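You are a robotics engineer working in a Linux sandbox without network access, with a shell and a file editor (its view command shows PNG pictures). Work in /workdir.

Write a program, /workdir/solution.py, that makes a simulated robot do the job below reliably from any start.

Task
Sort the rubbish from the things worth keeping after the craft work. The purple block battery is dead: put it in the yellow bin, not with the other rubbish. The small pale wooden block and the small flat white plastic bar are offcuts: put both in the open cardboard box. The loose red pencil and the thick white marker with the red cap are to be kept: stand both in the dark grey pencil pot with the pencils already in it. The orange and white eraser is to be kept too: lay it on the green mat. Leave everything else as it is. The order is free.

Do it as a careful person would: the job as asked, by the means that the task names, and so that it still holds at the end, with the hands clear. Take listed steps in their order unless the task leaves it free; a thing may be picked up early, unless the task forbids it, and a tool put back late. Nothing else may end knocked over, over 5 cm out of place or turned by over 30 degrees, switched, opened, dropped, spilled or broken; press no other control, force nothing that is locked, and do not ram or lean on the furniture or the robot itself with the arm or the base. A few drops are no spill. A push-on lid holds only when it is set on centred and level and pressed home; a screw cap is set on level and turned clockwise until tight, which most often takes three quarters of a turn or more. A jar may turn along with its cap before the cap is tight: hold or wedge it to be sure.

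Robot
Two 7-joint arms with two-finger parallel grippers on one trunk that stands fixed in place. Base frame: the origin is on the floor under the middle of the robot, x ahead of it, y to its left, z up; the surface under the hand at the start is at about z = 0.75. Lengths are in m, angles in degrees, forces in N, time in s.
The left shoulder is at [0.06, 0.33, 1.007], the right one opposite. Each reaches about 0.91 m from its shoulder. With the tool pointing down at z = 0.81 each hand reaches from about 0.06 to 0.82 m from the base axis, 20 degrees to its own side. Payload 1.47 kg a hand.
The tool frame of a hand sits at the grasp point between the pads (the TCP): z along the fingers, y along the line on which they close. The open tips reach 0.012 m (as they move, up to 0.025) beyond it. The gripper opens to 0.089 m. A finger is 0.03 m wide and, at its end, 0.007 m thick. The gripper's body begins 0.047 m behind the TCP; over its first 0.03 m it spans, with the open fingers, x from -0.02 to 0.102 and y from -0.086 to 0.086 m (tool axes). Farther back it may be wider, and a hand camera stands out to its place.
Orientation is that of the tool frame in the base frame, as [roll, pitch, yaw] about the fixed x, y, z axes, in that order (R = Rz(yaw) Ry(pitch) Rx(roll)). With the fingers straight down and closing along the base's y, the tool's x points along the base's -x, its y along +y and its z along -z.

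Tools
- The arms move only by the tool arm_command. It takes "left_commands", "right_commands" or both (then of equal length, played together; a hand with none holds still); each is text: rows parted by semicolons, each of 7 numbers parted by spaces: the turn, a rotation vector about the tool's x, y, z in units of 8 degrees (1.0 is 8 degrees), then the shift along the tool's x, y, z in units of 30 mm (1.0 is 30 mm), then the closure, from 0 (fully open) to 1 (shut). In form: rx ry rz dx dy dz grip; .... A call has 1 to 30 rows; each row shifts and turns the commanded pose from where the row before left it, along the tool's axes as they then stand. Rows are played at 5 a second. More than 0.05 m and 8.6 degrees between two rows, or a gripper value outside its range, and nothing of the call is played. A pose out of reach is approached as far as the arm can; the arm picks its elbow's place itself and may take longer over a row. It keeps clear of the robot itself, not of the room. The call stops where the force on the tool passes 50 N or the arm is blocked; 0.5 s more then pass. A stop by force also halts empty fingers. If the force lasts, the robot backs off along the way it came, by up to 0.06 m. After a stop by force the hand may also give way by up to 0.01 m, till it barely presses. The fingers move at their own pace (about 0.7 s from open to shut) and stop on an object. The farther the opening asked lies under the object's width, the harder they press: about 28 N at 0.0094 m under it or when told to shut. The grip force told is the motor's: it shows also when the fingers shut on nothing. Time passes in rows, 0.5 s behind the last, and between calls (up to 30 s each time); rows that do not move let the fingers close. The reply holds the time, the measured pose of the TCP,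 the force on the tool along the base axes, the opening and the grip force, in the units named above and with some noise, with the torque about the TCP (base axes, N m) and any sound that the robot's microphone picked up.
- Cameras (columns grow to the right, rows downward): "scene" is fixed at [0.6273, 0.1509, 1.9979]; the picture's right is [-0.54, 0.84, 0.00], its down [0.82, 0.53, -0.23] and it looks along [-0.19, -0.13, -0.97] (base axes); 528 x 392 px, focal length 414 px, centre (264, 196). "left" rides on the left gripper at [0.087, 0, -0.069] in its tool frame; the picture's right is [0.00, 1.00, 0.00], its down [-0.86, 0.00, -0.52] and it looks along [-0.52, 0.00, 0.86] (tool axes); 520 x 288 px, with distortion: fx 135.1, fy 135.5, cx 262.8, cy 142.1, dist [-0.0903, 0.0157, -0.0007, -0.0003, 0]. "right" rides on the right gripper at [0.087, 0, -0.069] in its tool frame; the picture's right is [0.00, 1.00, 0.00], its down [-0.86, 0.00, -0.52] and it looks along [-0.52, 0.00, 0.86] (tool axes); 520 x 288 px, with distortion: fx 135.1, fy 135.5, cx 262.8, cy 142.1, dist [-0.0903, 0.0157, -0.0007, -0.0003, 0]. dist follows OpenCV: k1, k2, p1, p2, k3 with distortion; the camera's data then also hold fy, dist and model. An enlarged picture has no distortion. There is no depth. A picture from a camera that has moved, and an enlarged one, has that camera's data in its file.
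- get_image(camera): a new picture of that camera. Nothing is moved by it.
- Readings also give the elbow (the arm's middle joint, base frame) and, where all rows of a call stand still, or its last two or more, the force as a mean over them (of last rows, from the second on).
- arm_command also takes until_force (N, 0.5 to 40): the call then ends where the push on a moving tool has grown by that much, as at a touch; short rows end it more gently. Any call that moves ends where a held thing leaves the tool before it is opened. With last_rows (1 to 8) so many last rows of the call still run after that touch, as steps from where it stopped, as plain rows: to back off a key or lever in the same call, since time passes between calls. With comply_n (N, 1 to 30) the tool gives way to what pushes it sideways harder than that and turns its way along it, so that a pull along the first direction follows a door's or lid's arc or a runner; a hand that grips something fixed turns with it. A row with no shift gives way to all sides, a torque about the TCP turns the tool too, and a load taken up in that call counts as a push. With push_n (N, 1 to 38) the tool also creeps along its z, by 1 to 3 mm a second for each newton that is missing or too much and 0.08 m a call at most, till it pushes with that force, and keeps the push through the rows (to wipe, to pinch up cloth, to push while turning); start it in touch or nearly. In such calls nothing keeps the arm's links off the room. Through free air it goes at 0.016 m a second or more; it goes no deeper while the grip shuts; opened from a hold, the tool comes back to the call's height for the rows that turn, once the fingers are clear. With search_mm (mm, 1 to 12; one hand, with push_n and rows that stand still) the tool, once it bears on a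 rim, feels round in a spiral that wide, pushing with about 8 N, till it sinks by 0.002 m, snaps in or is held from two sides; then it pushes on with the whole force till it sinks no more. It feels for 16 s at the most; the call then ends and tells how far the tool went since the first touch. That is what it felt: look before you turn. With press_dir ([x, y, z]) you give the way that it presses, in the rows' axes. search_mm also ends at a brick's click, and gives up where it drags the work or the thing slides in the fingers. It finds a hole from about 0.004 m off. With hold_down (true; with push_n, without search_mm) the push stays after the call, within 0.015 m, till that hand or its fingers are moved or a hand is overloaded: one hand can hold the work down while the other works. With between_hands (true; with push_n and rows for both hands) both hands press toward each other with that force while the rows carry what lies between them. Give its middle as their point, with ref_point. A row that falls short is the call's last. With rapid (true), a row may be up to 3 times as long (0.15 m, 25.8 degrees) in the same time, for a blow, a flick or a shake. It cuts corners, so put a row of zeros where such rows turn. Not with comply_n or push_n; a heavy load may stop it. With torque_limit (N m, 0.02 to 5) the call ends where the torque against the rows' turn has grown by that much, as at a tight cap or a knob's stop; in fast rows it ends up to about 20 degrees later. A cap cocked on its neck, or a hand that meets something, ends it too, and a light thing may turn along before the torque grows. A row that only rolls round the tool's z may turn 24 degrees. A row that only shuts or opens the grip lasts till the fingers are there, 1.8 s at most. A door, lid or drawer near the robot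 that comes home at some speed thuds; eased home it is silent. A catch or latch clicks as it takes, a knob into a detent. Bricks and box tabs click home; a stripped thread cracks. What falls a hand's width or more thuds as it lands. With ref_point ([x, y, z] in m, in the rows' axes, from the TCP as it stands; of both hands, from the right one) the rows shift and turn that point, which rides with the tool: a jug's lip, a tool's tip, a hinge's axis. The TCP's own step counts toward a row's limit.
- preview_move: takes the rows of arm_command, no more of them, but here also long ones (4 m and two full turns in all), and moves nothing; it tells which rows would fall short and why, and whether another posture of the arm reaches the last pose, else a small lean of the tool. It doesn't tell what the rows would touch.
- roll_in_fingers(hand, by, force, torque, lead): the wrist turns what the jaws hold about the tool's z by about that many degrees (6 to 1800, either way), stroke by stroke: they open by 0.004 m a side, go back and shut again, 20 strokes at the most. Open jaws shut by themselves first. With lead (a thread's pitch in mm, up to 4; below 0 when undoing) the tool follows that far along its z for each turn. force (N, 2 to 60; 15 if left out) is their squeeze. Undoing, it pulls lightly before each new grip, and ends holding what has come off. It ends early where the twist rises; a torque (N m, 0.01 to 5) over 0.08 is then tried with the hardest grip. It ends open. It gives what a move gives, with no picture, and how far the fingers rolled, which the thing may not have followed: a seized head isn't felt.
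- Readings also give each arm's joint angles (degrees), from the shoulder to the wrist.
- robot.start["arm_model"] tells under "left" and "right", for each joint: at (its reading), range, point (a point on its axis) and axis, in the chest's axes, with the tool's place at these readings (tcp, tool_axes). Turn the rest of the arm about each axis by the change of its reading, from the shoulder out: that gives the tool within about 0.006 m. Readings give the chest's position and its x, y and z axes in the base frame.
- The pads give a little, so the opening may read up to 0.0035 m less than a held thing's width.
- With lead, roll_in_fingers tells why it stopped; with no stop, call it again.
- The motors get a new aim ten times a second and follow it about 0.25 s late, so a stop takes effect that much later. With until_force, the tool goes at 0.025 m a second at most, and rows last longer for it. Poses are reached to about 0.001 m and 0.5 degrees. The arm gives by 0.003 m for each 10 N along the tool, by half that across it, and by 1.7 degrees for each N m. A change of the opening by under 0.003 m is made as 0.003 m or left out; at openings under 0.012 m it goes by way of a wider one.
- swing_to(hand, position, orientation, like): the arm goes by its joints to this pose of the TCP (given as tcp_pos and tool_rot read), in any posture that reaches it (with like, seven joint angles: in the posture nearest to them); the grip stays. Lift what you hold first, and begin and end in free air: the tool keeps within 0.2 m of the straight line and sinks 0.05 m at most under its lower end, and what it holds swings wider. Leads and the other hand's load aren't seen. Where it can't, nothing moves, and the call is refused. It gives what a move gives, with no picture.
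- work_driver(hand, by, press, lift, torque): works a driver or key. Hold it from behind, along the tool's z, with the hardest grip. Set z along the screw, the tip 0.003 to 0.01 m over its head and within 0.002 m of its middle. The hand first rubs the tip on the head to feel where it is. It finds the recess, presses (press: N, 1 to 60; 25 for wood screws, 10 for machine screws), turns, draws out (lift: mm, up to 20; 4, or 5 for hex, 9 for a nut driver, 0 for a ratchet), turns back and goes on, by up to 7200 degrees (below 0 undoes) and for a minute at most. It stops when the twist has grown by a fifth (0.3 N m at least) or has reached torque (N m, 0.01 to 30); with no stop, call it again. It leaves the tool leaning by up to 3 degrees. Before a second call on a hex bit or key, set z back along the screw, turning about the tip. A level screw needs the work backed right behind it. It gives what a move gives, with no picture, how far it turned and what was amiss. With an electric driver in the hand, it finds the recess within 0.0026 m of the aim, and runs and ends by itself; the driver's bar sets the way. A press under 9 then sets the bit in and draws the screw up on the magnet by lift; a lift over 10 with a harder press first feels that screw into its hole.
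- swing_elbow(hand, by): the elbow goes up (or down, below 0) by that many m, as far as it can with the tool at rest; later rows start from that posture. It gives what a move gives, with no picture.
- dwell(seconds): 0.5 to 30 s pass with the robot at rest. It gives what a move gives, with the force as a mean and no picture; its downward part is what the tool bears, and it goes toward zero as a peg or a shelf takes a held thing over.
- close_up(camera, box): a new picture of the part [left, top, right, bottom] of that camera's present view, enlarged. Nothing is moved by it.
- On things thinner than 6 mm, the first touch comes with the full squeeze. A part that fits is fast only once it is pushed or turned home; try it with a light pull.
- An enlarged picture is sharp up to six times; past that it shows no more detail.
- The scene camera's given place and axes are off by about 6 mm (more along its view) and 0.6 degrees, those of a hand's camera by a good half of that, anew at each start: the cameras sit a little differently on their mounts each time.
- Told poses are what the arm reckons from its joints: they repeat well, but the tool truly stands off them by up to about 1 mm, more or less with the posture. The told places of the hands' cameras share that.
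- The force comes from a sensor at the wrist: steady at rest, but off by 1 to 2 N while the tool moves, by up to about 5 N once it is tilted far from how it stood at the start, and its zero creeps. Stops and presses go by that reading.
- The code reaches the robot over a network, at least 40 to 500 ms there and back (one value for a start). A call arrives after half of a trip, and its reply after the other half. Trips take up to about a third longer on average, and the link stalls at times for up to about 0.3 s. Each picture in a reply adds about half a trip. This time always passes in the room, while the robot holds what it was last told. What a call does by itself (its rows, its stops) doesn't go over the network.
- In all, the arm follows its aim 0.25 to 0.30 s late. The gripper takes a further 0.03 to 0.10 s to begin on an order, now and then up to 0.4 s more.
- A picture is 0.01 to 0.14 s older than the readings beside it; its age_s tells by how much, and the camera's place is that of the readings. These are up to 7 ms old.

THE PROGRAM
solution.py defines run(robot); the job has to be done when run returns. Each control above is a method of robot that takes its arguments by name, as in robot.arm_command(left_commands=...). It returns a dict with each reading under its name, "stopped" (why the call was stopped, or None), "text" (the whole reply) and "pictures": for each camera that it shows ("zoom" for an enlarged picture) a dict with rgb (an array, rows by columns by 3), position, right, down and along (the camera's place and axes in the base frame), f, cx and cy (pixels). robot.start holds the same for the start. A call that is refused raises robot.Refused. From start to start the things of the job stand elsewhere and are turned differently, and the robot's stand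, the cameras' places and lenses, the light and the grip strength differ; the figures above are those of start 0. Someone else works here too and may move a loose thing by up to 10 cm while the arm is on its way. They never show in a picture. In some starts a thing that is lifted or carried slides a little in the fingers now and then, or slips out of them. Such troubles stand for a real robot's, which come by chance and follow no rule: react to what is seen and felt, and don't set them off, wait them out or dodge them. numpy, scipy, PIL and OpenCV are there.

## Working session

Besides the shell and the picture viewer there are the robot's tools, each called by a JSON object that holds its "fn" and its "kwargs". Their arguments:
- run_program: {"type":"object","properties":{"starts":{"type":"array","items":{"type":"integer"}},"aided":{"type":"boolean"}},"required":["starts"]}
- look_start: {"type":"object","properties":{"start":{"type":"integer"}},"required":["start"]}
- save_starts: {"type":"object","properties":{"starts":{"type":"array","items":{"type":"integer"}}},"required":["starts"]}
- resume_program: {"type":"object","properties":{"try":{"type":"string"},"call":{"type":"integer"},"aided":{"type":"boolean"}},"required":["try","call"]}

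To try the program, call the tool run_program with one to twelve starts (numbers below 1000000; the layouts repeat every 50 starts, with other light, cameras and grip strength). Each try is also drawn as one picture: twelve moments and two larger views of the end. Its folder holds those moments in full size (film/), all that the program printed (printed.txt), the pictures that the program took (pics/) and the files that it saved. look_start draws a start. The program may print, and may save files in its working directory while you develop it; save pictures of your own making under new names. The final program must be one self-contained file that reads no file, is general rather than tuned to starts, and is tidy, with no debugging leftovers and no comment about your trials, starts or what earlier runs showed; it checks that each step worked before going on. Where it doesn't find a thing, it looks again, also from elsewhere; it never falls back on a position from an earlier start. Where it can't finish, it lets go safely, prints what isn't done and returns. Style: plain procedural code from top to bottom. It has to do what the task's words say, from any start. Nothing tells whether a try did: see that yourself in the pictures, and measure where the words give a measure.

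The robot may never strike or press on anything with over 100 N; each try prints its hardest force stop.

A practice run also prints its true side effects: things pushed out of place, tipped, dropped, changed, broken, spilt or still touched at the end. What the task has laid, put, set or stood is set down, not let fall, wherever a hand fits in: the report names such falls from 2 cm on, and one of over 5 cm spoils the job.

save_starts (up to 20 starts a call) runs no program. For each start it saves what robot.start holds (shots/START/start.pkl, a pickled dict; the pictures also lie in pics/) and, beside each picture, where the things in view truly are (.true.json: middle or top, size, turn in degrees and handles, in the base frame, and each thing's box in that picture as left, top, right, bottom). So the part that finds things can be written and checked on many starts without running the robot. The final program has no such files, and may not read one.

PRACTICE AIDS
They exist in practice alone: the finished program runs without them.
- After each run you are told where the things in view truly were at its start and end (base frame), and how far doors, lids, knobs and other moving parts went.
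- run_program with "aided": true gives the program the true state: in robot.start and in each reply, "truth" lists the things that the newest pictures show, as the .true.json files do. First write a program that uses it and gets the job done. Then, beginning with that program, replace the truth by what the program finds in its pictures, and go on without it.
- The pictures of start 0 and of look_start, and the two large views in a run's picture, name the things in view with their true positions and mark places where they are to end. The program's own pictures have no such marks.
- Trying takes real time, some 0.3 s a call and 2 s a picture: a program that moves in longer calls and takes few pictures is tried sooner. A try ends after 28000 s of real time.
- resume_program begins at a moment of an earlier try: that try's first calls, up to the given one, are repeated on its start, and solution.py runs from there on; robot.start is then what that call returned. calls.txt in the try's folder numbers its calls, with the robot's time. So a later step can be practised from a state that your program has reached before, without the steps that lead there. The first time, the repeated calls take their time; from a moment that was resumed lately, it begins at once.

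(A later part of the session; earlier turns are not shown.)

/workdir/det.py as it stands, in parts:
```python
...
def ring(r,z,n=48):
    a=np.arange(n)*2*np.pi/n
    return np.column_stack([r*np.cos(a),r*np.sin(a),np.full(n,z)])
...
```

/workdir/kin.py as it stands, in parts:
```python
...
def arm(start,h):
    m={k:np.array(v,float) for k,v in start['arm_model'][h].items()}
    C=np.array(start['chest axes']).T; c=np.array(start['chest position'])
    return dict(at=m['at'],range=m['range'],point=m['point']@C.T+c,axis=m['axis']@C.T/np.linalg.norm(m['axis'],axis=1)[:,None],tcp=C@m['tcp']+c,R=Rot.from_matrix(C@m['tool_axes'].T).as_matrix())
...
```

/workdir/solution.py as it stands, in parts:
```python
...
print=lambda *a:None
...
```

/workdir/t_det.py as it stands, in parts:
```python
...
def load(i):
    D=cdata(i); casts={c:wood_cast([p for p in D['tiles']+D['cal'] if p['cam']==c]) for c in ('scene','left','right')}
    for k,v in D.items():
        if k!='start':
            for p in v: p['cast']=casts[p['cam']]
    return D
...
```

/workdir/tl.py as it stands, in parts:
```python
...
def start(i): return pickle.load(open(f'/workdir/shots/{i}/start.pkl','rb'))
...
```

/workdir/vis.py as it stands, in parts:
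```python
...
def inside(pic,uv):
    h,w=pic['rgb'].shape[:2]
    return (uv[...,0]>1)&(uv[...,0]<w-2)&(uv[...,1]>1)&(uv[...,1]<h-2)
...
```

View /workdir/pics/z.png

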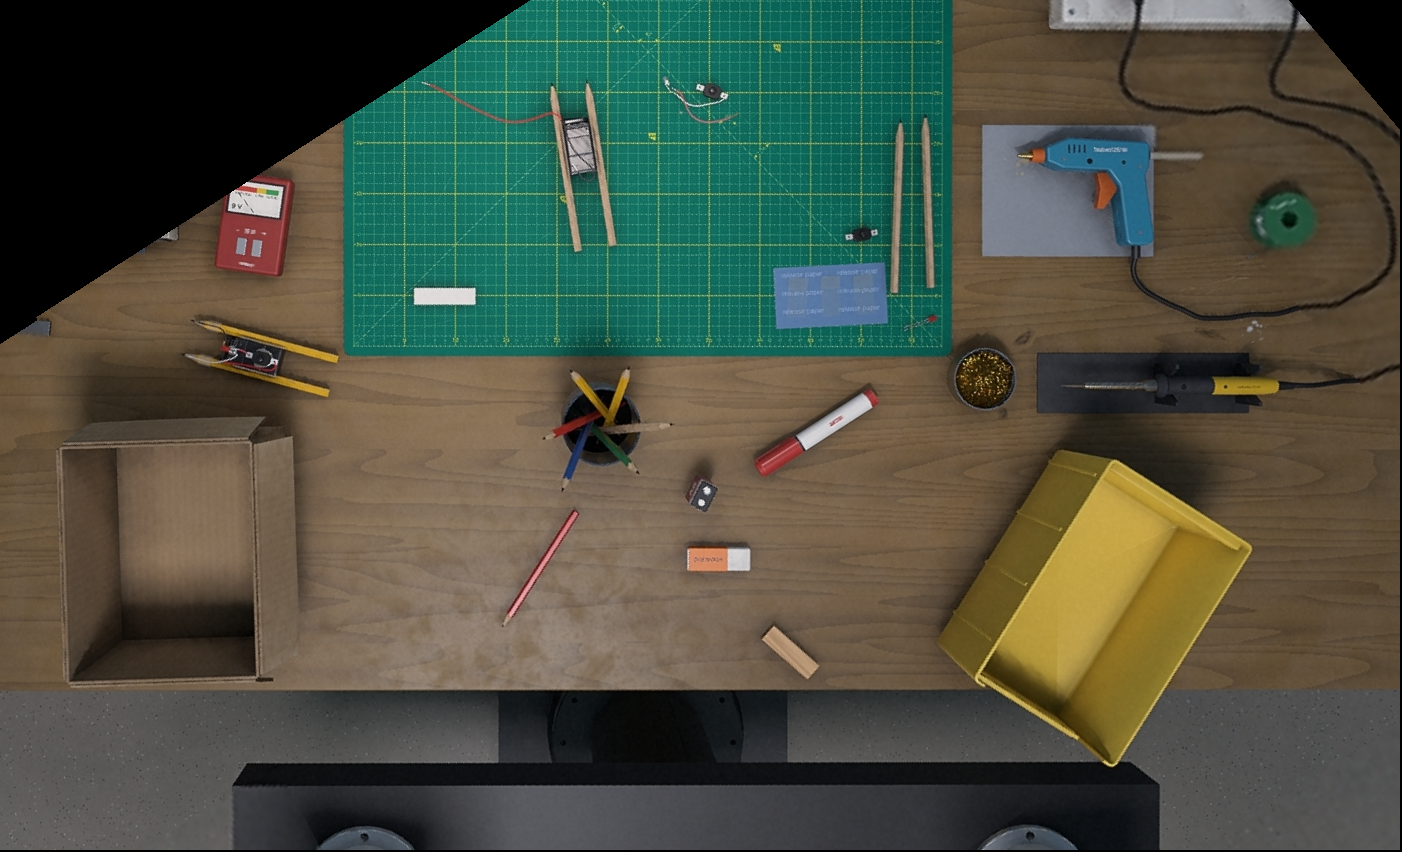

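```bash
cd /workdir && cat > t_k.py <<'E'
from kin import *; from tl import *
np.set_printoptions(precision=3,suppress=True,linewidth=150)
s=start(0)
for h in ('left','right'):
    m=arm(s,h); print(m['at'],m['range'].tolist()); print(m['point'].T); print(m['axis'].T)
print([k for k in s])
import numpy as np
A=np.array([[*start(i)['chest position'],*np.array(start(i)['chest axes'])[0],*start(i)['left_tcp_pos'],*start(i)['right_tcp_pos'],*start(i)['left_tool_rot']] for i in range(40)]); print(A.min(0),A.max(0))
A=np.array([[*start(i)['left_joint angles'],*start(i)['right_joint angles']] for i in range(40)]); print(A.min(0),A.max(0))
for n in ('open cardboard box','used battery bin','acrylic bar'):
  print(n,[i for i in range(40) if n not in [t['name'] for t in json.load(open(f'shots/{i}/pics/000_scene.true.json'))['things']]])
print({k:(v if k!='rgb' else v.shape) for k,v in s['pictures']['left'].items()})
E
python3 t_k.py; cat runs/006_start0/printed.txt | cut -c1-220 | tail -22
```

```text
[  74.63  -38.51  -30.01  115.18  -18.5    99.02 -132.74] [[-175.0, 175.0], [-116.0, 118.0], [-175.0, 175.0], [-3.0, 181.0], [-175.0, 175.0], [-95.0, 178.0], [-175.0, 175.0]]
[[0.06  0.06  0.012 0.046 0.286 0.286 0.337]
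 [0.33  0.33  0.506 0.479 0.255 0.255 0.199]
 [1.007 1.007 1.236 1.264 1.39  1.39  1.293]]
[[ 0.     0.964  0.165  0.731 -0.669  0.736 -0.   ]
 [ 0.     0.265 -0.6    0.607  0.727  0.677 -0.003]
 [-1.     0.    -0.783 -0.311 -0.155  0.002  1.   ]]
[  57.91  -22.49  -19.49  110.41   -7.34   90.88 -140.3 ] [[-175.0, 175.0], [-116.0, 118.0], [-175.0, 175.0], [-3.0, 181.0], [-175.0, 175.0], [-95.0, 178.0], [-175.0, 175.0]]
[[ 0.06   0.06   0.     0.04   0.308  0.308  0.367]
 [-0.33  -0.33  -0.425 -0.395 -0.185 -0.185 -0.137]
 [ 1.007  1.007  1.278  1.297  1.379  1.379  1.282]]
[[ 0.    -0.847 -0.203 -0.635  0.77  -0.638  0.   ]
 [ 0.     0.531 -0.324  0.762  0.638  0.77   0.   ]
 [ 1.     0.     0.924  0.128  0.016 -0.    -1.   ]]
['stopped', 'text', 't', 'left_tcp_pos', 'left_tool_rot', 'left_ft_force', 'left_moment', 'left_width', 'left_finger_force', 'left_joint angles', 'left_elbow', 'right_tcp_pos', 'right_tool_rot', 'right_ft_force', 'right_moment', 'right_width', 'right_finger_force', 'right_joint angles', 'right_elbow', 'chest position', 'chest axes', 'pictures', 'arm_model']
[  -0.      -0.       1.007    1.      -0.       0.       0.311    0.096    1.101    0.343   -0.267    1.107 -180.      -0.2   -180.   ] [  0.      0.      1.007   1.      0.      0.      0.406   0.307   1.198   0.417  -0.062   1.21  180.      0.2   180.   ]
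[  45.   -46.6  -39.3   97.9  -22.3   85.7 -147.9   34.   -46.2  -46.9   87.9  -29.7   85.3 -143.4] [  78.5  -14.1   -7.6  124.4   -1.9  109.9 -130.2   83.6   -6.5    4.   118.5    0.6  104.7 -134.5]
open cardboard box []
used battery bin []
acrylic bar []
{'position': array([0.251, 0.2  , 1.213]), 'right': array([0.001, 1.   , 0.003]), 'down': array([ 0.856, -0.003,  0.518]), 'along': array([ 0.518,  0.002, -0.856]), 'f': 135.1, 'cx': 262.8, 'cy': 142.1, 'fy': 135.5, 'dist': array([-0.09 ,  0.016, -0.001, -0.   ,  0.   ]), 'model': 'radial', 'age_s': 0.027, 'rgb': (288, 520, 3)}
left t 2.6 at [0.25   0.5501 1.1004] err [0.  0.1 0.4] 0.22 w 0.0888 0.1 F [0.0, -0.4, 0.4] q [  44  -72  -39  121  -42  117 -134] ez 1.1382 []
right t 13.9 at [0.5505 0.0996 1.0994] err [ 0.5 -0.4 -0.6] 0.22 w 0.0888 0.0 F [-1.8, 1.3, -0.6] q [ 28  18  -6 106 104  72  54] ez 1.2711 []
right grip 0.018 0.0176 0.1 [-1.0, 1.6, -0.2]
right grip 0.04 0.0397 0.0 [-1.1, 1.4, -0.3]
```

```bash
mkdir -p /workdir/old && cd /workdir && cp solution.py old/collect.py && cat > p_head.py <<'E'
"""Sort the craft table: battery to the bin, offcuts to the box, pens to the pot, eraser to the mat.

A pose is [x, y, z, yaw, tilt]: the tool points down, turned by yaw and leant by tilt (degrees)
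about the line on which its fingers close. A place is [x, y, yaw].
"""
import cv2
import numpy as np
from scipy.optimize import least_squares, minimize
from scipy.spatial.transform import Rotation

TABLE = 0.75
FLOOR = TABLE + 0.003
SIDE = {'left': 1, 'right': -1}
HOME = {'battery': 'bin', 'bar': 'box', 'block': 'box', 'eraser': 'mat', 'marker': 'pot', 'pencil': 'pot'}
PEN_HOLD = {'marker': 0.058, 'pencil': 0.048}
PEN_TILT = 45
FULL_WIDTH = 0.089
POT_INSIDE, POT_HEIGHT = 0.0325, 0.095

arms = {}
things = {}
room = {}


def turn(vector):
    return cv2.Rodrigues(np.asarray(vector, float))[0]


def turn_between(a, b):
    return cv2.Rodrigues(a.T @ b)[0].ravel()


def heading(yaw):
    return np.array([np.cos(np.radians(yaw)), np.sin(np.radians(yaw)), 0])


def frame(pose):
    return turn([0, 0, np.radians(pose[3])]) @ turn([0, np.radians(180 + pose[4]), 0])


def placed(points, place):
    """Points of a thing's own frame (z from the table) in the base frame."""
    return np.asarray(points) @ turn([0, 0, np.radians(place[2])]).T + [place[0], place[1], TABLE]


def raised(pose, by):
    return pose + [0, 0, by, 0, 0]


def apart(a, b):
    return np.hypot(a[..., 0] - b[..., 0], a[..., 1] - b[..., 1])


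E
cat > p_move.py <<'E'
# ---------------------------------------------------------------- moving the arms

def note(reply, yaws=None):
    for hand, arm in arms.items():
        axes = Rotation.from_euler('xyz', reply[hand + '_tool_rot'], degrees=True).as_matrix()
        near = (yaws or {}).get(hand, arm['pose'][3])
        yaw = near + (np.degrees(np.arctan2(-axes[0, 1], axes[1, 1])) - near + 180) % 360 - 180
        tilt = np.degrees(np.arctan2(axes[2, 0], -axes[2, 2]))
        arm.update(pose=np.r_[reply[hand + '_tcp_pos'], yaw, tilt], axes=axes,
                   joints=np.array(reply[hand + '_joint angles']), width=reply[hand + '_width'])
    return reply


def set_up_arms(start):
    for hand in SIDE:
        model = {key: np.array(value, float) for key, value in start['arm_model'][hand].items()}
        chest, origin = np.array(start['chest axes']), np.array(start['chest position'])
        model.update(point=model['point'] @ chest + origin, tcp=model['tcp'] @ chest + origin,
                     axis=model['axis'] @ chest / np.linalg.norm(model['axis'], axis=1)[:, None],
                     tool_axes=Rotation.from_matrix((model['tool_axes'] @ chest).T).as_matrix())
        arms[hand] = dict(model=model, shoulder=model['point'][1], pose=np.zeros(5), grip=0.0)
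    note(start)


def forward(hand, joints):
    """The tool's place and axes, and the joints' points and axes, at these joint angles."""
    model = arms[hand]['model']
    spin, shift, points, axes = np.eye(3), np.zeros(3), [], []
    for point, axis, angle in zip(model['point'], model['axis'], np.radians(joints - model['at'])):
        points.append(spin @ point + shift)
        axes.append(spin @ axis)
        spin = spin @ turn(axis * angle)
        shift = points[-1] - spin @ point
    return spin @ model['tcp'] + shift, spin @ model['tool_axes'], np.array(points), np.array(axes)


def inverse(hand, joints, pose):
    """The joint angles near the given ones that reach the pose, and the joints' points; else None."""
    wanted = frame(pose)
    for _ in range(12):
        tcp, tool, points, axes = forward(hand, joints)
        miss = np.r_[pose[:3] - tcp, 0.3 * tool @ turn_between(tool, wanted)]
        if np.abs(miss).max() < 5e-4:
            return joints, points
        jacobian = np.vstack([np.cross(axes, tcp - points).T, 0.3 * axes.T])
        joints = joints + np.degrees(jacobian.T @ np.linalg.solve(jacobian @ jacobian.T + 2e-4 * np.eye(6), miss))
    return None


def steps(start, path, step=0.04):
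    poses = []
    for end in path:
        count = int(max(np.linalg.norm(end[:3] - start[:3]) / step, np.linalg.norm(end[3:] - start[3:]) / 7.5)) + 1
        poses.extend(np.linspace(start, end, count + 1)[1:])
        start = end
    return poses


def arc(hand, start, end, height, bulge=0.0):
    """A path that rises to the height, swings round the shoulder and comes down on the end pose."""
    centre = arms[hand]['shoulder']
    ends = [[apart(p, centre), np.arctan2(p[1] - centre[1], p[0] - centre[0]), max(p[2], height), p[3], p[4]]
            for p in (start, end)]
    sweep = abs(ends[1][1] - ends[0][1])
    polar = np.linspace(*ends, 3 + int(sweep / 0.3))
    polar[:, 0] += bulge * np.sin(np.linspace(0, np.pi, len(polar)))
    return [np.r_[centre[0] + r * np.cos(a), centre[1] + r * np.sin(a), rest] for r, a, *rest in polar] + [end]


def move(robot, hand, path, step=0.04, **options):
    """Follow the path; returns why the arm stopped on the way, or None."""
    arm = arms[hand]
    poses = steps(arm['pose'], path, step)
    poses += poses[-1:] * 2
    for first in range(0, len(poses), 30):
        part = poses[first:first + 30]
        at, axes, rows = arm['pose'][:3], arm['axes'], []
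        for pose in steps(arm['pose'], part[:1], step)[:-1] + part:
            rows.append([*np.degrees(turn_between(axes, frame(pose))) / 8, *(pose[:3] - at) @ axes / 0.03, arm['grip']])
            at, axes = pose[:3], frame(pose)
        for rows in (rows[k:k + 30] for k in range(0, len(rows), 30)):
            text = ';'.join(' '.join('%.5f' % value for value in row) for row in rows)
            reply = robot.arm_command(**{hand + '_commands': text}, **options)
            note(reply, {hand: (arm['pose'][3] + part[-1][3]) / 2})
            if reply['stopped']:
                return reply['stopped']
    if np.linalg.norm(arm['pose'][:3] - poses[-1][:3]) > 0.006 or np.abs(arm['pose'][3:] - poses[-1][3:]).max() > 3:
        return 'fell short'
    return None


def feel(robot, hand, pose, force=4.0):
    """Go gently to the pose; returns why the arm stopped on the way, or None."""
    return move(robot, hand, [pose], step=0.005, until_force=force)


def set_grip(robot, hand, width):
    arms[hand]['grip'] = float(np.clip(1 - width / FULL_WIDTH, 0, 1))
    note(robot.arm_command(**{hand + '_commands': '0 0 0 0 0 0 %.4f' % arms[hand]['grip']}))
    return arms[hand]['width']


def rest_pose(hand):
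    return np.array([0.08, 0.68 * SIDE[hand], 1.05, 120 * SIDE[hand], 0])


def park(robot, hand):
    """Take the arm off the table and out of the scene camera's way."""
    arm = arms[hand]
    if apart(arm['pose'], rest_pose(hand)) > 0.02:
        move(robot, hand, arc(hand, arm['pose'], rest_pose(hand), 1.0))


# ---------------------------------------------------------------- room for the hand

def tip_length(width):
    return np.sqrt(0.055 ** 2 - (width / 2 - 0.0085) ** 2) - 0.0294


def hand_boxes(width):
    """The hand as boxes in the tool frame, mirrored in y: low corner, high corner."""
    half, tip = width / 2, tip_length(width)
    return np.array([[-0.015, half, tip - 0.02, 0.015, half + 0.008, tip],
                     [-0.015, half, -0.04, 0.015, half + 0.014, tip - 0.02],
                     [-0.018, -1, -0.08, 0.018, 0.055 + 0.35 * width, -0.03],
                     [-0.028, -1, -0.08, 0.028, 0.052, -0.047],
                     [-0.038, -1, -0.29, 0.038, 0.052, -0.08],
                     [-0.055, -1, -0.122, 0, 0.018, -0.08],
                     [0.075, -1, -0.103, 0.111, 0.02, -0.067],
                     [0, -1, -0.13, 0.095, 0.02, -0.09]])


def gap(points, pose, boxes):
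    """The least distance from the boxes to the points, below zero where one lies inside."""
    local = (points - pose[:3]) @ frame(pose)
    local[:, 1] = np.abs(local[:, 1])
    local = local[(local[:, 1] < 0.11) & (np.abs(local[:, 0] - 0.03) < 0.11)]
    if not len(local):
        return 0.025
    out = np.maximum(boxes[:, None, :3] - local, local - boxes[:, None, 3:])
    distance = np.linalg.norm(np.maximum(out, 0), axis=2) + np.minimum(out.max(2), 0)
    return min(0.025, distance.min())


def outline(length, width, height, step=0.006):
    corners = np.array([[-1, -1], [1, -1], [1, 1], [-1, 1], [-1, -1]]) * [length / 2, width / 2]
    edge = np.vstack([np.linspace(a, b, 2 + int(np.linalg.norm(b - a) / step))[1:] for a, b in zip(corners, corners[1:])])
    return np.column_stack([edge, np.full(len(edge), height)])


def pot_pens():
    """Points along the pens that stand in the pot, and their radii."""
    lines = [np.column_stack([np.linspace(foot, top, 40), np.full(40, radius)]) for foot, top, radius in room['pens']]
    return np.vstack(lines + [np.zeros((0, 4))])


def obstacles(but=None):
    """Points on all that stands on the table, each with the points beneath it: the hand comes from above."""
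    tops = [room['clutter']]
    for name, thing in things.items():
        if name == 'pot':
            shape = np.vstack([ring(radius, POT_HEIGHT) for radius in (POT_INSIDE, 0.036)])
            pens = pot_pens()
            tops += [pens[:, :3] + pens[:, 3:] * side for side in ([1, 0, 1], [-1, 0, 1], [0, 1, 1], [0, -1, 1])]
        elif name == 'box':
            shape = np.vstack([outline(0.162, 0.203, 0.14), outline(0.172, 0.213, 0.14), outline(0.208, 0.247, 0.13, 0.012)])
        elif name == 'bin':
            shape = np.vstack([outline(0.14, 0.2, 0.125), outline(0.15, 0.235, 0.125)])
        elif name != but:
            shape = outline(*thing['size']) + [0, 0, thing['base'] - TABLE]
        else:
            continue
        tops.append(placed(shape, thing['place']))
    tops = np.vstack(tops)
    points = np.vstack([tops - [0, 0, depth] for depth in np.arange(0, 0.16, 0.01)])
    points = points[points[:, 2] > TABLE + 0.002]
    cells = np.round(points / 0.003).astype(int) @ [1, 1000, 1000000]
    return points[np.unique(cells, return_index=True)[1]]


def rehearse(hand, joints, start, path, points):
    """The joint angles at the end of the path, or None if the arm can't follow it with ease."""
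    limits = arms[hand]['model']['range']
    tall = points[points[:, 2] > TABLE + 0.04][::5]
    for pose in steps(start, path, 0.05):
        found = inverse(hand, joints, pose)
        if found is None:
            return None
        joints, links = found
        wrist, flange = links[5], pose[:3] - 0.247 * frame(pose)[:, 2]
        camera = pose[:3] + frame(pose) @ [0.094, 0, -0.085]
        body = np.vstack([np.linspace(links[3], wrist, 6), flange])
        bases = [apart(np.array([pose[:3], camera, wrist, flange]), arm['shoulder']).min() for arm in arms.values()]
        if ((joints < limits[:, 0] + 10).any() or (joints > limits[:, 1] - 10).any() or joints[5] < 15
                or min(bases) < 0.17 or np.linalg.norm(wrist - links[1]) > 0.635 or body[:, 2].min() < TABLE + 0.09):
            return None
        if body[:, 2].min() < TABLE + 0.23 and np.linalg.norm(tall[:, None] - body, axis=2).min() < 0.06:
            return None
    return joints


def unwound(hand, pose):
    """The pose with each yaw, a full turn apart, that the wrist may have for it."""
    yaws = (pose[3] % 360 + np.array([-720, -360, 0, 360])) * SIDE[hand]
    return [np.r_[pose[:3], yaw * SIDE[hand], pose[4]] for yaw in yaws if -90 < yaw < 340]


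def strain(hand, pose):
    """A small cost for a wrist that is far from the middle of its turn, or a long reach."""
    out = pose[:2] - arms[hand]['shoulder'][:2]
    twist = SIDE[hand] * (pose[3] - np.degrees(np.arctan2(out[1], out[0]))) - 180
    return 0.004 * (twist / 150) ** 4 + 0.05 * max(0, np.linalg.norm(out) - 0.55)


E
cat > t_r.py <<'E'
exec(open('p_head.py').read()+open('p_move.py').read())
from tl import *
np.set_printoptions(precision=3,suppress=True,linewidth=200)
set_up_arms(start(0))
for j in range(130,182,6):
    q=arms['left']['joints'].copy(); q[3]=j; P=forward('left',q)[2]; print(j,round(np.linalg.norm(P[5]-P[1]),3),end='; ')
print()
pts=np.array([[0,0,.9]])
h='right'
q0=rehearse(h,arms[h]['joints'],arms[h]['pose'],arc(h,arms[h]['pose'],rest_pose(h),1.0),pts); print(q0)
import time;t=time.time()
for tilt,z in ((0,.775),(45,.78),(-45,.89)):
  for xy in ((.3,-.3),(.3,0),(.5,-.2),(.53,.1),(.4,.2),(.58,.15)):
    s=''
    for yaw in range(60,-331,-10):
        p=np.array([*xy,z,yaw,tilt]); q=rehearse(h,q0,rest_pose(h),arc(h,rest_pose(h),p,1.0),pts)
        s+='.' if q is None else '%d'%min(9,(q[6]+180)//36)
    print(tilt,xy,s)
print(time.time()-t)
E
python3 t_r.py
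```

```text
130 0.388; 136 0.36; 142 0.332; 148 0.303; 154 0.273; 160 0.242; 166 0.212; 172 0.18; 178 0.149; 
[  -9.338  -52.049  -50.741  124.332  -37.729   93.739 -109.202]
0 (0.3, -0.3) ........................................
0 (0.3, 0) ...0011112223334444555666677788899......
0 (0.5, -0.2) ........0011122223334445555666777788899.
0 (0.53, 0.1) ...........22223334444555666677788889...
0 (0.4, 0.2) .......11122233334445556666777888899....
0 (0.58, 0.15) ........................................
45 (0.3, -0.3) ........00000111........................
45 (0.3, 0) ........0000000..........77778888889....
45 (0.5, -0.2) .....011111111111............899999.....
45 (0.53, 0.1) .............22.........888888..........
45 (0.4, 0.2) ......................8888888...........
45 (0.58, 0.15) .........................677............
-45 (0.3, -0.3) .............3334444444455555555666.....
-45 (0.3, 0) ....33333334444444455555556666666666....
-45 (0.5, -0.2) .......3333333333444444455555566666666..
-45 (0.53, 0.1) ......222233.....................6777...
-45 (0.4, 0.2) ....2223333....................6777.....
-45 (0.58, 0.15) ......2222..............................
11.647052764892578
```

```bash
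cd /workdir && sed -i 's/ or joints\[5\] < 15$//' p_move.py && cat > p_job.py <<'E'
# ---------------------------------------------------------------- choosing grips and places

def first_easy(hand, options, points, height, origin=None):
    """Of the options (a pose, its worth and more), the best that the arm gets to with ease."""
    joints, start = origin or (arms[hand]['joints'], arms[hand]['pose'])
    options = [dict(option, pose=pose, worth=option['worth'] - strain(hand, pose), hand=hand)
               for option in options for pose in unwound(hand, option['pose'])
               if apart(pose[:3] - 0.247 * frame(pose)[:, 2], arms[hand]['shoulder']) < 0.71]
    failed = []
    for option in sorted(options, key=lambda option: -option['worth']):
        pose = option['pose']
        if any(np.all(np.abs(pose - other) < [0.02, 0.02, 0.02, 5, 5]) for other in failed):
            continue
        end = rehearse(hand, joints, start, arc(hand, start, pose, height), points)
        if end is not None:
            return dict(option, joints=end)
        failed.append(pose)
        if len(failed) > 80:
            break
    return None


def grip_pose(name, thing, quarter, tilt, as_pen):
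    """The pose that takes the thing with the lower corner of the finger tips just clear of its rest."""
    length, width, height = thing['size']
    across = length if quarter % 2 else width
    pose = np.array([0, 0, 0, thing['place'][2] + 90 * quarter, tilt])
    corner = frame(pose) @ [-0.015 * np.sign(tilt), 0, tip_length(across)]
    along = PEN_HOLD[name] if as_pen else 0.008 * -np.sign(tilt)
    pose[:3] = np.r_[thing['place'][:2], thing['base'] + max(0.001, height - 0.019)] + along * heading(pose[3]) - corner
    return pose, across


def best_grip(hand, name, thing, points, as_pen):
    ways = [(0, PEN_TILT)] if as_pen else [(quarter, tilt) for quarter in range(4) for tilt in (0, 15, -15, 30, -30)]
    options = []
    for quarter, tilt in ways:
        pose, across = grip_pose(name, thing, quarter, tilt, as_pen)
        for play in (0.024, 0.012):
            clear = gap(points, pose, hand_boxes(across + play))
            if across < 0.03 and clear > (0.006 if as_pen else 0.001):
                worth = min(clear, 0.012) + play / 6 - (0 if as_pen else abs(tilt) * 4e-4)
                options.append(dict(pose=pose, worth=worth, across=across, opening=across + play, way=(quarter, tilt, as_pen)))
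    return first_easy(hand, options, points, 0.98)


def load_of(name, thing, pose):
    """How the thing sits in a hand that took it in this pose."""
    length, width, height = thing['size']
    across = abs(np.sin(np.radians(thing['place'][2] - pose[3]))) > 0.7
    along = (np.r_[thing['place'][:2], 0] - np.r_[pose[:2], 0]) @ heading(pose[3])
    centre = along * heading(pose[3]) + [0, 0, thing['base'] + height / 2 - pose[2]]
    return dict(name=name, size=thing['size'], centre=centre @ frame(pose), tilt=pose[4], twist=thing['place'][2] - pose[3],
                width=length if across else width, length=width if across else length)


def pose_to_lay(load, x, y, base, yaw):
    pose = np.array([x, y, base + load['size'][2] / 2, yaw, load['tilt']])
    pose[:3] -= frame(pose) @ load['centre']
    return pose


def laying_gap(load, pose, points):
    """The room round the hand and round what it holds, as it lays it down in this pose."""
    middle = np.r_[pose[:3] + frame(pose) @ load['centre'], pose[3], 0]
    half = np.array([load['length'], load['width'], load['size'][2]]) / 2
    return min(gap(points, pose, hand_boxes(load['width'] + 0.008)), gap(points, middle, np.r_[-half, half][None]))


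def container_options(load, container, points):
    place = things[container]['place']
    near = points[apart(points, place) < 0.17]
    for drop in np.arange(0, 0.045, 0.008):
        options = []
        for yaw in place[2] + np.arange(0, 360, 15):
            spots = placed(grid(-0.04, 0.041, -0.07, 0.071, 0.01, 0).reshape(-1, 3), place)
            spots = spots[np.abs((spots - np.r_[place[:2], 0]) @ heading(yaw + 90)) < 0.021]
            poses = [pose_to_lay(load, x, y, FLOOR + drop, yaw) for x, y, _ in spots]
            clear = [laying_gap(load, pose, near) - 0.02 * apart(pose, place) for pose in poses]
            if max(clear) > 0.005:
                options.append(dict(pose=poses[np.argmax(clear)], worth=max(clear), drop=drop))
        if options:
            return options
    return []


def free_spots(area, radius):
    """Spots of the area ('mat' or 'top') with nothing within the radius, and the room that each has."""
    spots, free = room['spots'], room[area]
    for thing in things.values():
        if 'size' in thing and thing['size'][2] < 0.06:
            free = np.minimum(free, apart(spots, thing['place']) - thing['size'][0] / 2)
    return spots[free > radius], free[free > radius]


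def mat_options(load, points):
    spots, free = free_spots('mat', 0.04)
    options = []
    for spot, spare in zip(spots, free):
        for yaw in range(0, 360, 45):
            pose = pose_to_lay(load, spot[0], spot[1], FLOOR, yaw)
            options.append(dict(pose=pose, worth=0.3 * min(spare, 0.06) - 0.05 * spot[0]))
    options.sort(key=lambda option: -option['worth'])
    return [option for option in options[:800] if laying_gap(load, option['pose'], points) > 0.015]


def channels(radius):
    """Spots in the pot, each the best near it, where an upright pen passes the others, with the room left."""
    centre = things['pot']['place']
    spots = grid(-0.03, 0.03, -0.03, 0.03, 0.001, 0).reshape(-1, 3) + [centre[0], centre[1], 0]
    spots = spots[apart(spots, centre) < POT_INSIDE - radius - 0.002]
    pens = pot_pens()
    clear = POT_INSIDE - apart(spots, centre)
    if len(pens):
        clear = np.minimum(clear, (apart(spots[:, None], pens) - pens[:, 3]).min(1))
    for spot in room['jams']:
        clear = clear - 0.004 * (apart(spots, centre + spot) < 0.005)
    found = []
    for k in np.argsort(-clear):
        if len(found) < 6 and all(apart(spots[k], spot) > 0.012 for spot, _ in found):
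            found.append((spots[k], clear[k] - radius))
    return found


def pose_to_stand(load, spot, yaw):
    pose = np.array([spot[0], spot[1], FLOOR + load['size'][0] / 2, yaw, load['tilt'] - 90])
    pose[:3] -= frame(pose) @ load['centre']
    return pose


def pot_options(load, points):
    near = points[apart(points, things['pot']['place']) < 0.3]
    options = []
    for spot, spare in channels(load['size'][2] / 2):
        for yaw in range(0, 360, 6):
            pose = pose_to_stand(load, spot, yaw)
            clear = gap(near, pose, hand_boxes(load['width'] + 0.006))
            options.append(dict(pose=pose, spot=spot, worth=min(clear, 0.005) + 2 * min(spare, 0.002) + 0.1 * clear,
                                clear=clear, spare=spare))
    return options


def best_home(hand, load, points, origin=None):
    home = HOME[load['name']]
    if home == 'pot':
        return first_easy(hand, pot_options(load, points), points, 1.05, origin)
    if home == 'mat':
        return first_easy(hand, mat_options(load, points), points, 0.98, origin)
    if apart(things[home]['place'], arms[hand]['shoulder']) > 0.68:
        return None
    return first_easy(hand, container_options(load, home, points), points, 0.98, origin)


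def direct_job(name, thing, points):
    """The best grip with which one hand takes the thing all the way home, or None."""
    jobs = []
    for hand in SIDE:
        grip = best_grip(hand, name, thing, points, name in PEN_HOLD)
        home = grip and best_home(hand, load_of(name, thing, grip['pose']), points, (grip['joints'], grip['pose']))
        if home:
            jobs.append(dict(grip, worth=grip['worth'] + home['worth'], home=home))
    return max(jobs, key=lambda job: job['worth'], default=None)


def best_stage(hand, load, points, origin=None):
    """A free place where this hand can lay its load for a grip that takes it home."""
    name = load['name']
    takers = [other for other in SIDE if HOME[name] in ('pot', 'mat')
              or apart(things[HOME[name]]['place'], arms[other]['shoulder']) < 0.6]
    spots, free = free_spots('top', load['size'][0] / 2 + 0.015)
    reach = np.min([apart(spots, arms[other]['shoulder']) for other in takers], 0)
    cost = np.abs(reach - 0.42) + np.abs(apart(spots, arms[hand]['shoulder']) - 0.45) - 2 * np.minimum(free, 0.11)
    tried = []
    for spot in spots[np.argsort(cost)]:
        if len(tried) >= 12 or any(apart(spot, other) < 0.04 for other in tried):
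            continue
        tried.append(spot)
        options = []
        for yaw in range(0, 360, 30):
            thing = dict(place=np.r_[spot[:2], yaw + load['twist']], size=load['size'], base=spot[2])
            pose = pose_to_lay(load, *spot, yaw)
            if laying_gap(load, pose, points) > 0.012:
                grips = [best_grip(other, name, thing, points, name in PEN_HOLD) for other in takers]
                options += [dict(pose=pose, worth=grip['worth']) for grip in grips if grip]
        stage = first_easy(hand, options, points, 0.98, origin)
        if stage:
            return stage
    return None


def choose_job(name):
    thing, points = things[name], obstacles(name)
    job = direct_job(name, thing, points)
    if job:
        return job
    grips = [best_grip(hand, name, thing, points, False) for hand in SIDE]
    for grip in sorted(filter(None, grips), key=lambda grip: -grip['worth']):
        if best_stage(grip['hand'], load_of(name, thing, grip['pose']), points, (grip['joints'], grip['pose'])):
            return dict(grip, home=None)
    return None


# ---------------------------------------------------------------- taking and setting down

def travel(robot, hand, pose, height=0.98):
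    for other in SIDE:
        if other != hand:
            park(robot, other)
    start = arms[hand]['pose']
    if apart(start, pose) < 0.012 and np.abs(start[3:] - pose[3:]).max() < 12:
        return move(robot, hand, [pose])
    return move(robot, hand, arc(hand, start, pose, height))


def back_off(robot, hand):
    pose = arms[hand]['pose']
    move(robot, hand, [raised(pose, 0.03)], step=0.01)
    move(robot, hand, [raised(pose, max(0.04, 0.98 - pose[2]))])


def take(robot, name):
    """Take the thing from where it lies. Returns the job and the load, or None with the hand empty."""
    for _ in range(5):
        job = choose_job(name)
        if job is None:
            return None
        hand, planned = job['hand'], things[name]['place']
        LOG('job', name, hand, job['pose'], job['way'], job['opening'], 'home', job['home'] and {k: v for k, v in job['home'].items() if k != 'joints'})
        arms[hand]['grip'] = 1 - job['opening'] / FULL_WIDTH
        travel(robot, hand, raised(job['pose'], 0.07))
        if not look_closely(robot, hand, name):
            return None
        thing = things[name]
        period = 360 if name in PEN_HOLD else 180
        thing['place'][2] = planned[2] + (thing['place'][2] - planned[2] + period / 2) % period - period / 2
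        pose, across = grip_pose(name, thing, *job['way'])
        pose[3] = job['pose'][3] + thing['place'][2] - planned[2]
        if apart(pose, job['pose']) < 0.008 and abs(pose[3] - job['pose'][3]) < 10 and across == job['across']:
            break
    else:
        return None
    move(robot, hand, [raised(pose, 0.06)])
    if not move(robot, hand, [raised(pose, 0.012)], step=0.01, until_force=5):
        lying = thing['size'][2] < 0.02
        touched = feel(robot, hand, raised(pose, -0.006 if lying else 0))
        if arms[hand]['pose'][2] < pose[2] + 0.002:
            if touched:
                rise = tip_length(across) - tip_length(job['opening']) + 0.0008
                move(robot, hand, [raised(arms[hand]['pose'], rise)])
            width = set_grip(robot, hand, 0)
            LOG('grip', name, 'dz', arms[hand]['pose'][2] - pose[2], 'width', width)
            if abs(width - across) < 0.005:
                load = load_of(name, thing, arms[hand]['pose'])
                return job, dict(load, gripped=width)
            set_grip(robot, hand, job['opening'])
    back_off(robot, hand)
    return None


def holding(hand, load):
    return arms[hand]['width'] > load['gripped'] - 0.004


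def carry(robot, hand, load, pose, height):
    """Bring the load over the pose, keeping it off the pot and the other containers if the arm can."""
    arm, points = arms[hand], obstacles(load['name'])
    end = raised(pose, max(0, height - pose[2]))
    routes = []
    for bulge in (0, 0.04, -0.04, 0.08, -0.08, 0.12, -0.12, 0.16):
        path = arc(hand, arm['pose'], end, height, bulge)
        under = np.array(steps(arm['pose'], path, 0.01))
        under = under[np.r_[True, apart(under[1:], under[:-1]) > 0.002]]
        risk = (under[:, 0] < room['edge'] + 0.06).sum()
        for name, radius in (('pot', 0.11), ('bin', 0.16), ('box', 0.17)):
            if name != HOME[load['name']]:
                risk += np.maximum(0, 1 - apart(under, things[name]['place']) / radius).sum() * 4
        routes.append((risk + 20 * abs(bulge), bulge, path))
    for _, bulge, path in sorted(routes):
        if bulge == 0 or rehearse(hand, arm['joints'], arm['pose'], path + [pose], points) is not None:
            return move(robot, hand, path, step=0.03) is None and holding(hand, load)


def let_go(robot, hand, load):
    set_grip(robot, hand, load['gripped'] + 0.009)
    back_off(robot, hand)


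def lower(robot, hand, load, pose, beyond):
    """Lower the load till it touches. Returns how far above the pose that was."""
    if not move(robot, hand, [raised(pose, 0.012)], step=0.01, until_force=4):
        feel(robot, hand, raised(pose, -beyond))
    LOG('lowered', load['name'], arms[hand]['pose'][2] - pose[2], arms[hand]['width'])
    return arms[hand]['pose'][2] - pose[2]


def deliver(robot, job, load):
    """Set the load down at its home, or at a free place if the job has no home. True if it was."""
    hand, name = job['hand'], load['name']
    height = 1.05 if job['home'] and name in PEN_HOLD else 0.98
    move(robot, hand, [raised(arms[hand]['pose'], 0.03)], step=0.01)
    for _ in range(5):
        if not holding(hand, load):
            break
        points = obstacles(name)
        goal = best_home(hand, load, points) if job['home'] else best_stage(hand, load, points)
        if goal is None:
            break
        pose = goal['pose']
        LOG('goal', name, {k: v for k, v in goal.items()})
        if not carry(robot, hand, load, pose, height):
            continue
        if job['home'] and HOME[name] != 'mat':
            planned = things[HOME[name]]['place'].copy()
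            look_closely(robot, hand, HOME[name])
            if apart(planned, things[HOME[name]]['place']) > 0.004:
                continue
        if lower(robot, hand, load, pose, 0.008) < 0.012 and holding(hand, load):
            let_go(robot, hand, load)
            things[name] = dict(things[name], base=FLOOR, place=np.r_[(pose[:3] + frame(pose) @ load['centre'])[:2], pose[3] + load['twist']])
            return True
        if 'spot' in goal:
            room['jams'].append(goal['spot'] - things['pot']['place'])
        back_off(robot, hand)
    LOG('deliver failed', name, arms[hand]['width'])
    return False


def run(robot):
    things.clear()
    room.update(jams=[], pens=[])
    set_up_arms(robot.start)
    for hand in SIDE:
        park(robot, hand)
    for name in HOME:
        for _ in range(5):
            for hand in SIDE:
                park(robot, hand)
            survey(robot)
            taken = take(robot, name)
            if taken and deliver(robot, *taken) and taken[0]['home']:
                if name in PEN_HOLD:
                    del things[name]
                break
        else:
            print('Not done:', name)
    for hand in SIDE:
        park(robot, hand)
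E
cat > p_aid.py <<'E'
def grid(x0, x1, y0, y1, step, z):
    x, y = np.meshgrid(np.arange(x0, x1, step), np.arange(y0, y1, step), indexing='ij')
    return np.dstack([x, y, np.full_like(x, z)])
def ring(r,z,n=48):
    a=np.arange(n)*2*np.pi/n
    return np.column_stack([r*np.cos(a),r*np.sin(a),np.full(n,z)])
NAMES={'bar':'acrylic bar','block':'beech block','eraser':'eraser','marker':'marker pen','pencil':'blunt pencil','battery':'block battery','box':'open cardboard box','bin':'used battery bin','pot':'pencil pot'}
def from_truth(T):
    d={t['name']:t for t in T}; pens=[]
    for n,k in NAMES.items():
        if k in d:
            t=d[k]; z0,z1=t['foot_top_z']
            if n in PEN_HOLD and z1-z0>0.06:
                things.pop(n,None); pens.append(t); continue
            things[n]=dict(place=np.r_[t['centre'][:2],t['yaw']],size=tuple(t['size'][:2])+(z1-z0,),base=z0)
            if n=='battery' and z1-z0<0.04: things[n]['size']=(0.049,0.044-(z1-z0),z1-z0)
    pens+=[t for t in T if t['name']=='pencil']
    if len(pens)>=6:
        room['pens']=[]
        for q in pens:
            L=q['size'][0]; c=np.array(q['centre']); h=q['foot_top_z'][1]-q['foot_top_z'][0]; r=q['size'][2]/2
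            th=np.arccos(min(1,(h-0.0017)/L)) if r<0.005 else np.radians(abs(q['tilt']-90)); d=np.sin(th)*heading(q['yaw'])+[0,0,np.cos(th)]
            room['pens'].append((c-d*L/2,c+d*L/2,r+0.0003))
    return d
def survey(robot):
    d=from_truth(robot.get_image(camera='scene')['truth'])
    room['clutter']=np.zeros((0,3)); p=things['pot']['place']; room['edge']=p[0]-0.28
    S=grid(0.2,0.8,-0.45,0.45,0.01,TABLE).reshape(-1,3)
    mat=np.minimum(S[:,0]-p[0]-0.061,0.3-np.abs(S[:,1]-p[1]+0.05)); S[mat>0,2]=FLOOR
    room['spots']=S; room['mat']=np.minimum(mat,np.minimum(0.14-np.abs(S[:,1]-p[1]+0.03),p[0]+0.17-S[:,0]))
    room['top']=np.min([-mat,S[:,0]-room['edge'],apart(S,p)-0.06,apart(S,things['bin']['place'])-0.13,apart(S,things['box']['place'])-0.15],0)
def look_closely(robot,hand,name):
    return NAMES[name] in from_truth(robot.get_image(camera=hand)['truth'])
E
cat > p_dev.py <<'E'

import time, pickle, traceback
np.set_printoptions(precision=4, suppress=True, linewidth=250)
_D = dict(t=0, truth={}, pics=[])
def LOG(*a):
    with open('log.txt', 'a') as f:
        print('%6.1f' % _D['t'], *[round(x, 4) if isinstance(x, float) else x for x in a], file=f)
class _Spy:
    def __init__(self, robot): self.__dict__['r'] = robot
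    def __getattr__(self, k):
        f = getattr(self.r, k)
        if k in ('start', 'Refused'): return f
        def call(**kw):
            r = f(**kw); _D['t'] = r.get('t', _D['t']); _D['n'] = _D.get('n', 0) + 1
            h = 'left' if 'left_commands' in kw else 'right' if 'right_commands' in kw else kw.get('hand')
            extra = {x: r[x] for x in r if not x.startswith(('left_', 'right_', 'chest', 'left joints', 'right joints')) and x not in ('t', 'text', 'stopped', 'truth', 'pictures')}
            if h and h + '_tcp_pos' in r:
                LOG('   #%d' % _D['n'], h[0], np.array(r[h + '_tcp_pos']), 'w', r[h + '_width'], 'F', r[h + '_ft_force'], 'q', np.round(r[h + '_joint angles']).astype(int), 'ez', r[h + '_elbow'][2], r['stopped'] or '', extra or '')
            for t in r.get('truth', []):
                if t['name'] == 'pencil': continue
                o = _D['truth'].get(t['name'])
                if o and (np.abs(np.array(o['centre']) - t['centre']).max() > 0.002 or abs(o['yaw'] - t['yaw']) > 3):
                    LOG('      TRUTH', t['name'], o['centre'], o['yaw'], '->', t['centre'], t['yaw'], t['tilt'])
                _D['truth'][t['name']] = t
            return r
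        return call
_run = run
def run(robot):
    t0 = time.process_time()
    try: _run(_Spy(robot))
    except Exception: LOG(traceback.format_exc()); print(traceback.format_exc()[-600:])
    LOG('cpu', time.process_time() - t0)
E
cat p_head.py p_aid.py p_move.py p_job.py p_dev.py > solution.py
cat > t_p.py <<'E'
import sys
exec(open('solution.py').read())
from tl import start, json
def LOG(*a): pass
class R:
    def get_image(s,camera):
        T={}
        for c in ('scene','left','right'):
            for t in json.load(open(f'shots/{i}/pics/000_{c}.true.json'))['things']: T[t['name'],tuple(t['centre'])]=t
        return dict(truth=list(T.values()))
for i in map(int,sys.argv[1:]):
    things.clear(); room.update(jams=[],pens=[]); set_up_arms(start(i)); survey(R())
    for h in SIDE:
        a=arms[h]; a['joints']=rehearse(h,a['joints'],a['pose'],arc(h,a['pose'],rest_pose(h),1.0),np.array([[0,0,.9]])); a['pose']=rest_pose(h)
    s='%2d'%i
    for n in HOME:
        if n not in things: s+=' | %s ?'%n; continue
        t0=time.time(); j=choose_job(n)
        s+=' | %s '%n[:3]+('NONE' if not j else j['hand'][0]+' %d %.0f '%(j['pose'][4],j['opening']*1e3)+('relay' if not j['home'] else '%.0f,%.0f'%(j['home']['clear']*1e3,j['home']['spare']*1e3) if n in PEN_HOLD else '%.0f'%(j['home']['worth']*1e3)))+' %.0fs'%(time.time()-t0)
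        del things[n]
    print(s)
E
python3 t_p.py 0 1 2 3 4 5 6 7 8 9 10 11
```

```text
 0 | bat r 0 50 17 2s | bar l 0 40 16 2s | blo l 0 42 16 2s | era l 0 46 -21 2s | mar r 45 44 2,-4 2s | pen l 0 32 relay 0s
 1 | bat r 0 50 18 2s | bar l 0 40 16 2s | blo l 0 42 16 2s | era l 0 46 -16 2s | mar r 0 44 relay 0s | pen l 0 32 relay 0s
 2 | bat r 0 50 18 2s | bar l 0 40 16 2s | blo l 0 42 16 2s | era l 0 46 -20 0s | mar r 0 44 relay 0s | pen l 0 32 relay 0s
 3 | bat r 0 42 18 2s | bar l 0 40 16 2s | blo NONE 0s | era r 0 46 -22 2s | mar r 45 44 1,-3 2s | pen l 45 32 2,1 3s
 4 | bat r 0 50 18 2s | bar l 0 40 15 2s | blo l -15 30 13 3s | era r 0 46 relay 3s | mar r 45 44 1,-3 2s | pen l -30 32 relay 0s
 5 | bat r 0 42 18 2s | bar l 0 40 16 3s | blo l 0 42 16 2s | era r 0 46 -23 2s | mar r 0 44 relay 0s | pen l 0 32 relay 0s
 6 | bat r 0 50 18 2s | bar l 0 40 16 2s | blo l 0 42 16 2s | era l 0 46 -21 2s | mar r 0 44 relay 0s | pen l 0 32 relay 0s
 7 | bat r 0 42 18 2s | bar l 0 40 16 2s | blo l -15 42 13 2s | era l 0 46 relay 3s | mar l 45 44 1,-3 3s | pen r 0 32 relay 0s
 8 | bat r 0 38 18 2s | bar l 0 40 16 2s | blo l 0 30 16 3s | era l 0 46 -21 2s | mar r 45 44 2,-4 2s | pen r 0 32 relay 0s
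 9 | bat r 0 42 18 2s | bar l 0 40 16 3s | blo l 0 42 16 2s | era l 0 46 -26 2s | mar l 45 44 1,-3 2s | pen l 0 32 relay 0s
10 | bat r 30 42 6 2s | bar l 0 40 16 2s | blo l 0 42 16 2s | era r 0 46 -23 1s | mar r 0 44 relay 0s | pen l 0 32 relay 1s
11 | bat r 0 42 18 2s | bar l 0 40 16 2s | blo l -15 42 13 3s | era l 0 34 -15 2s | mar l 45 44 1,-3 2s | pen r 45 32 -1,4 3s<string>:203: RuntimeWarning: invalid value encountered in sqrt
```

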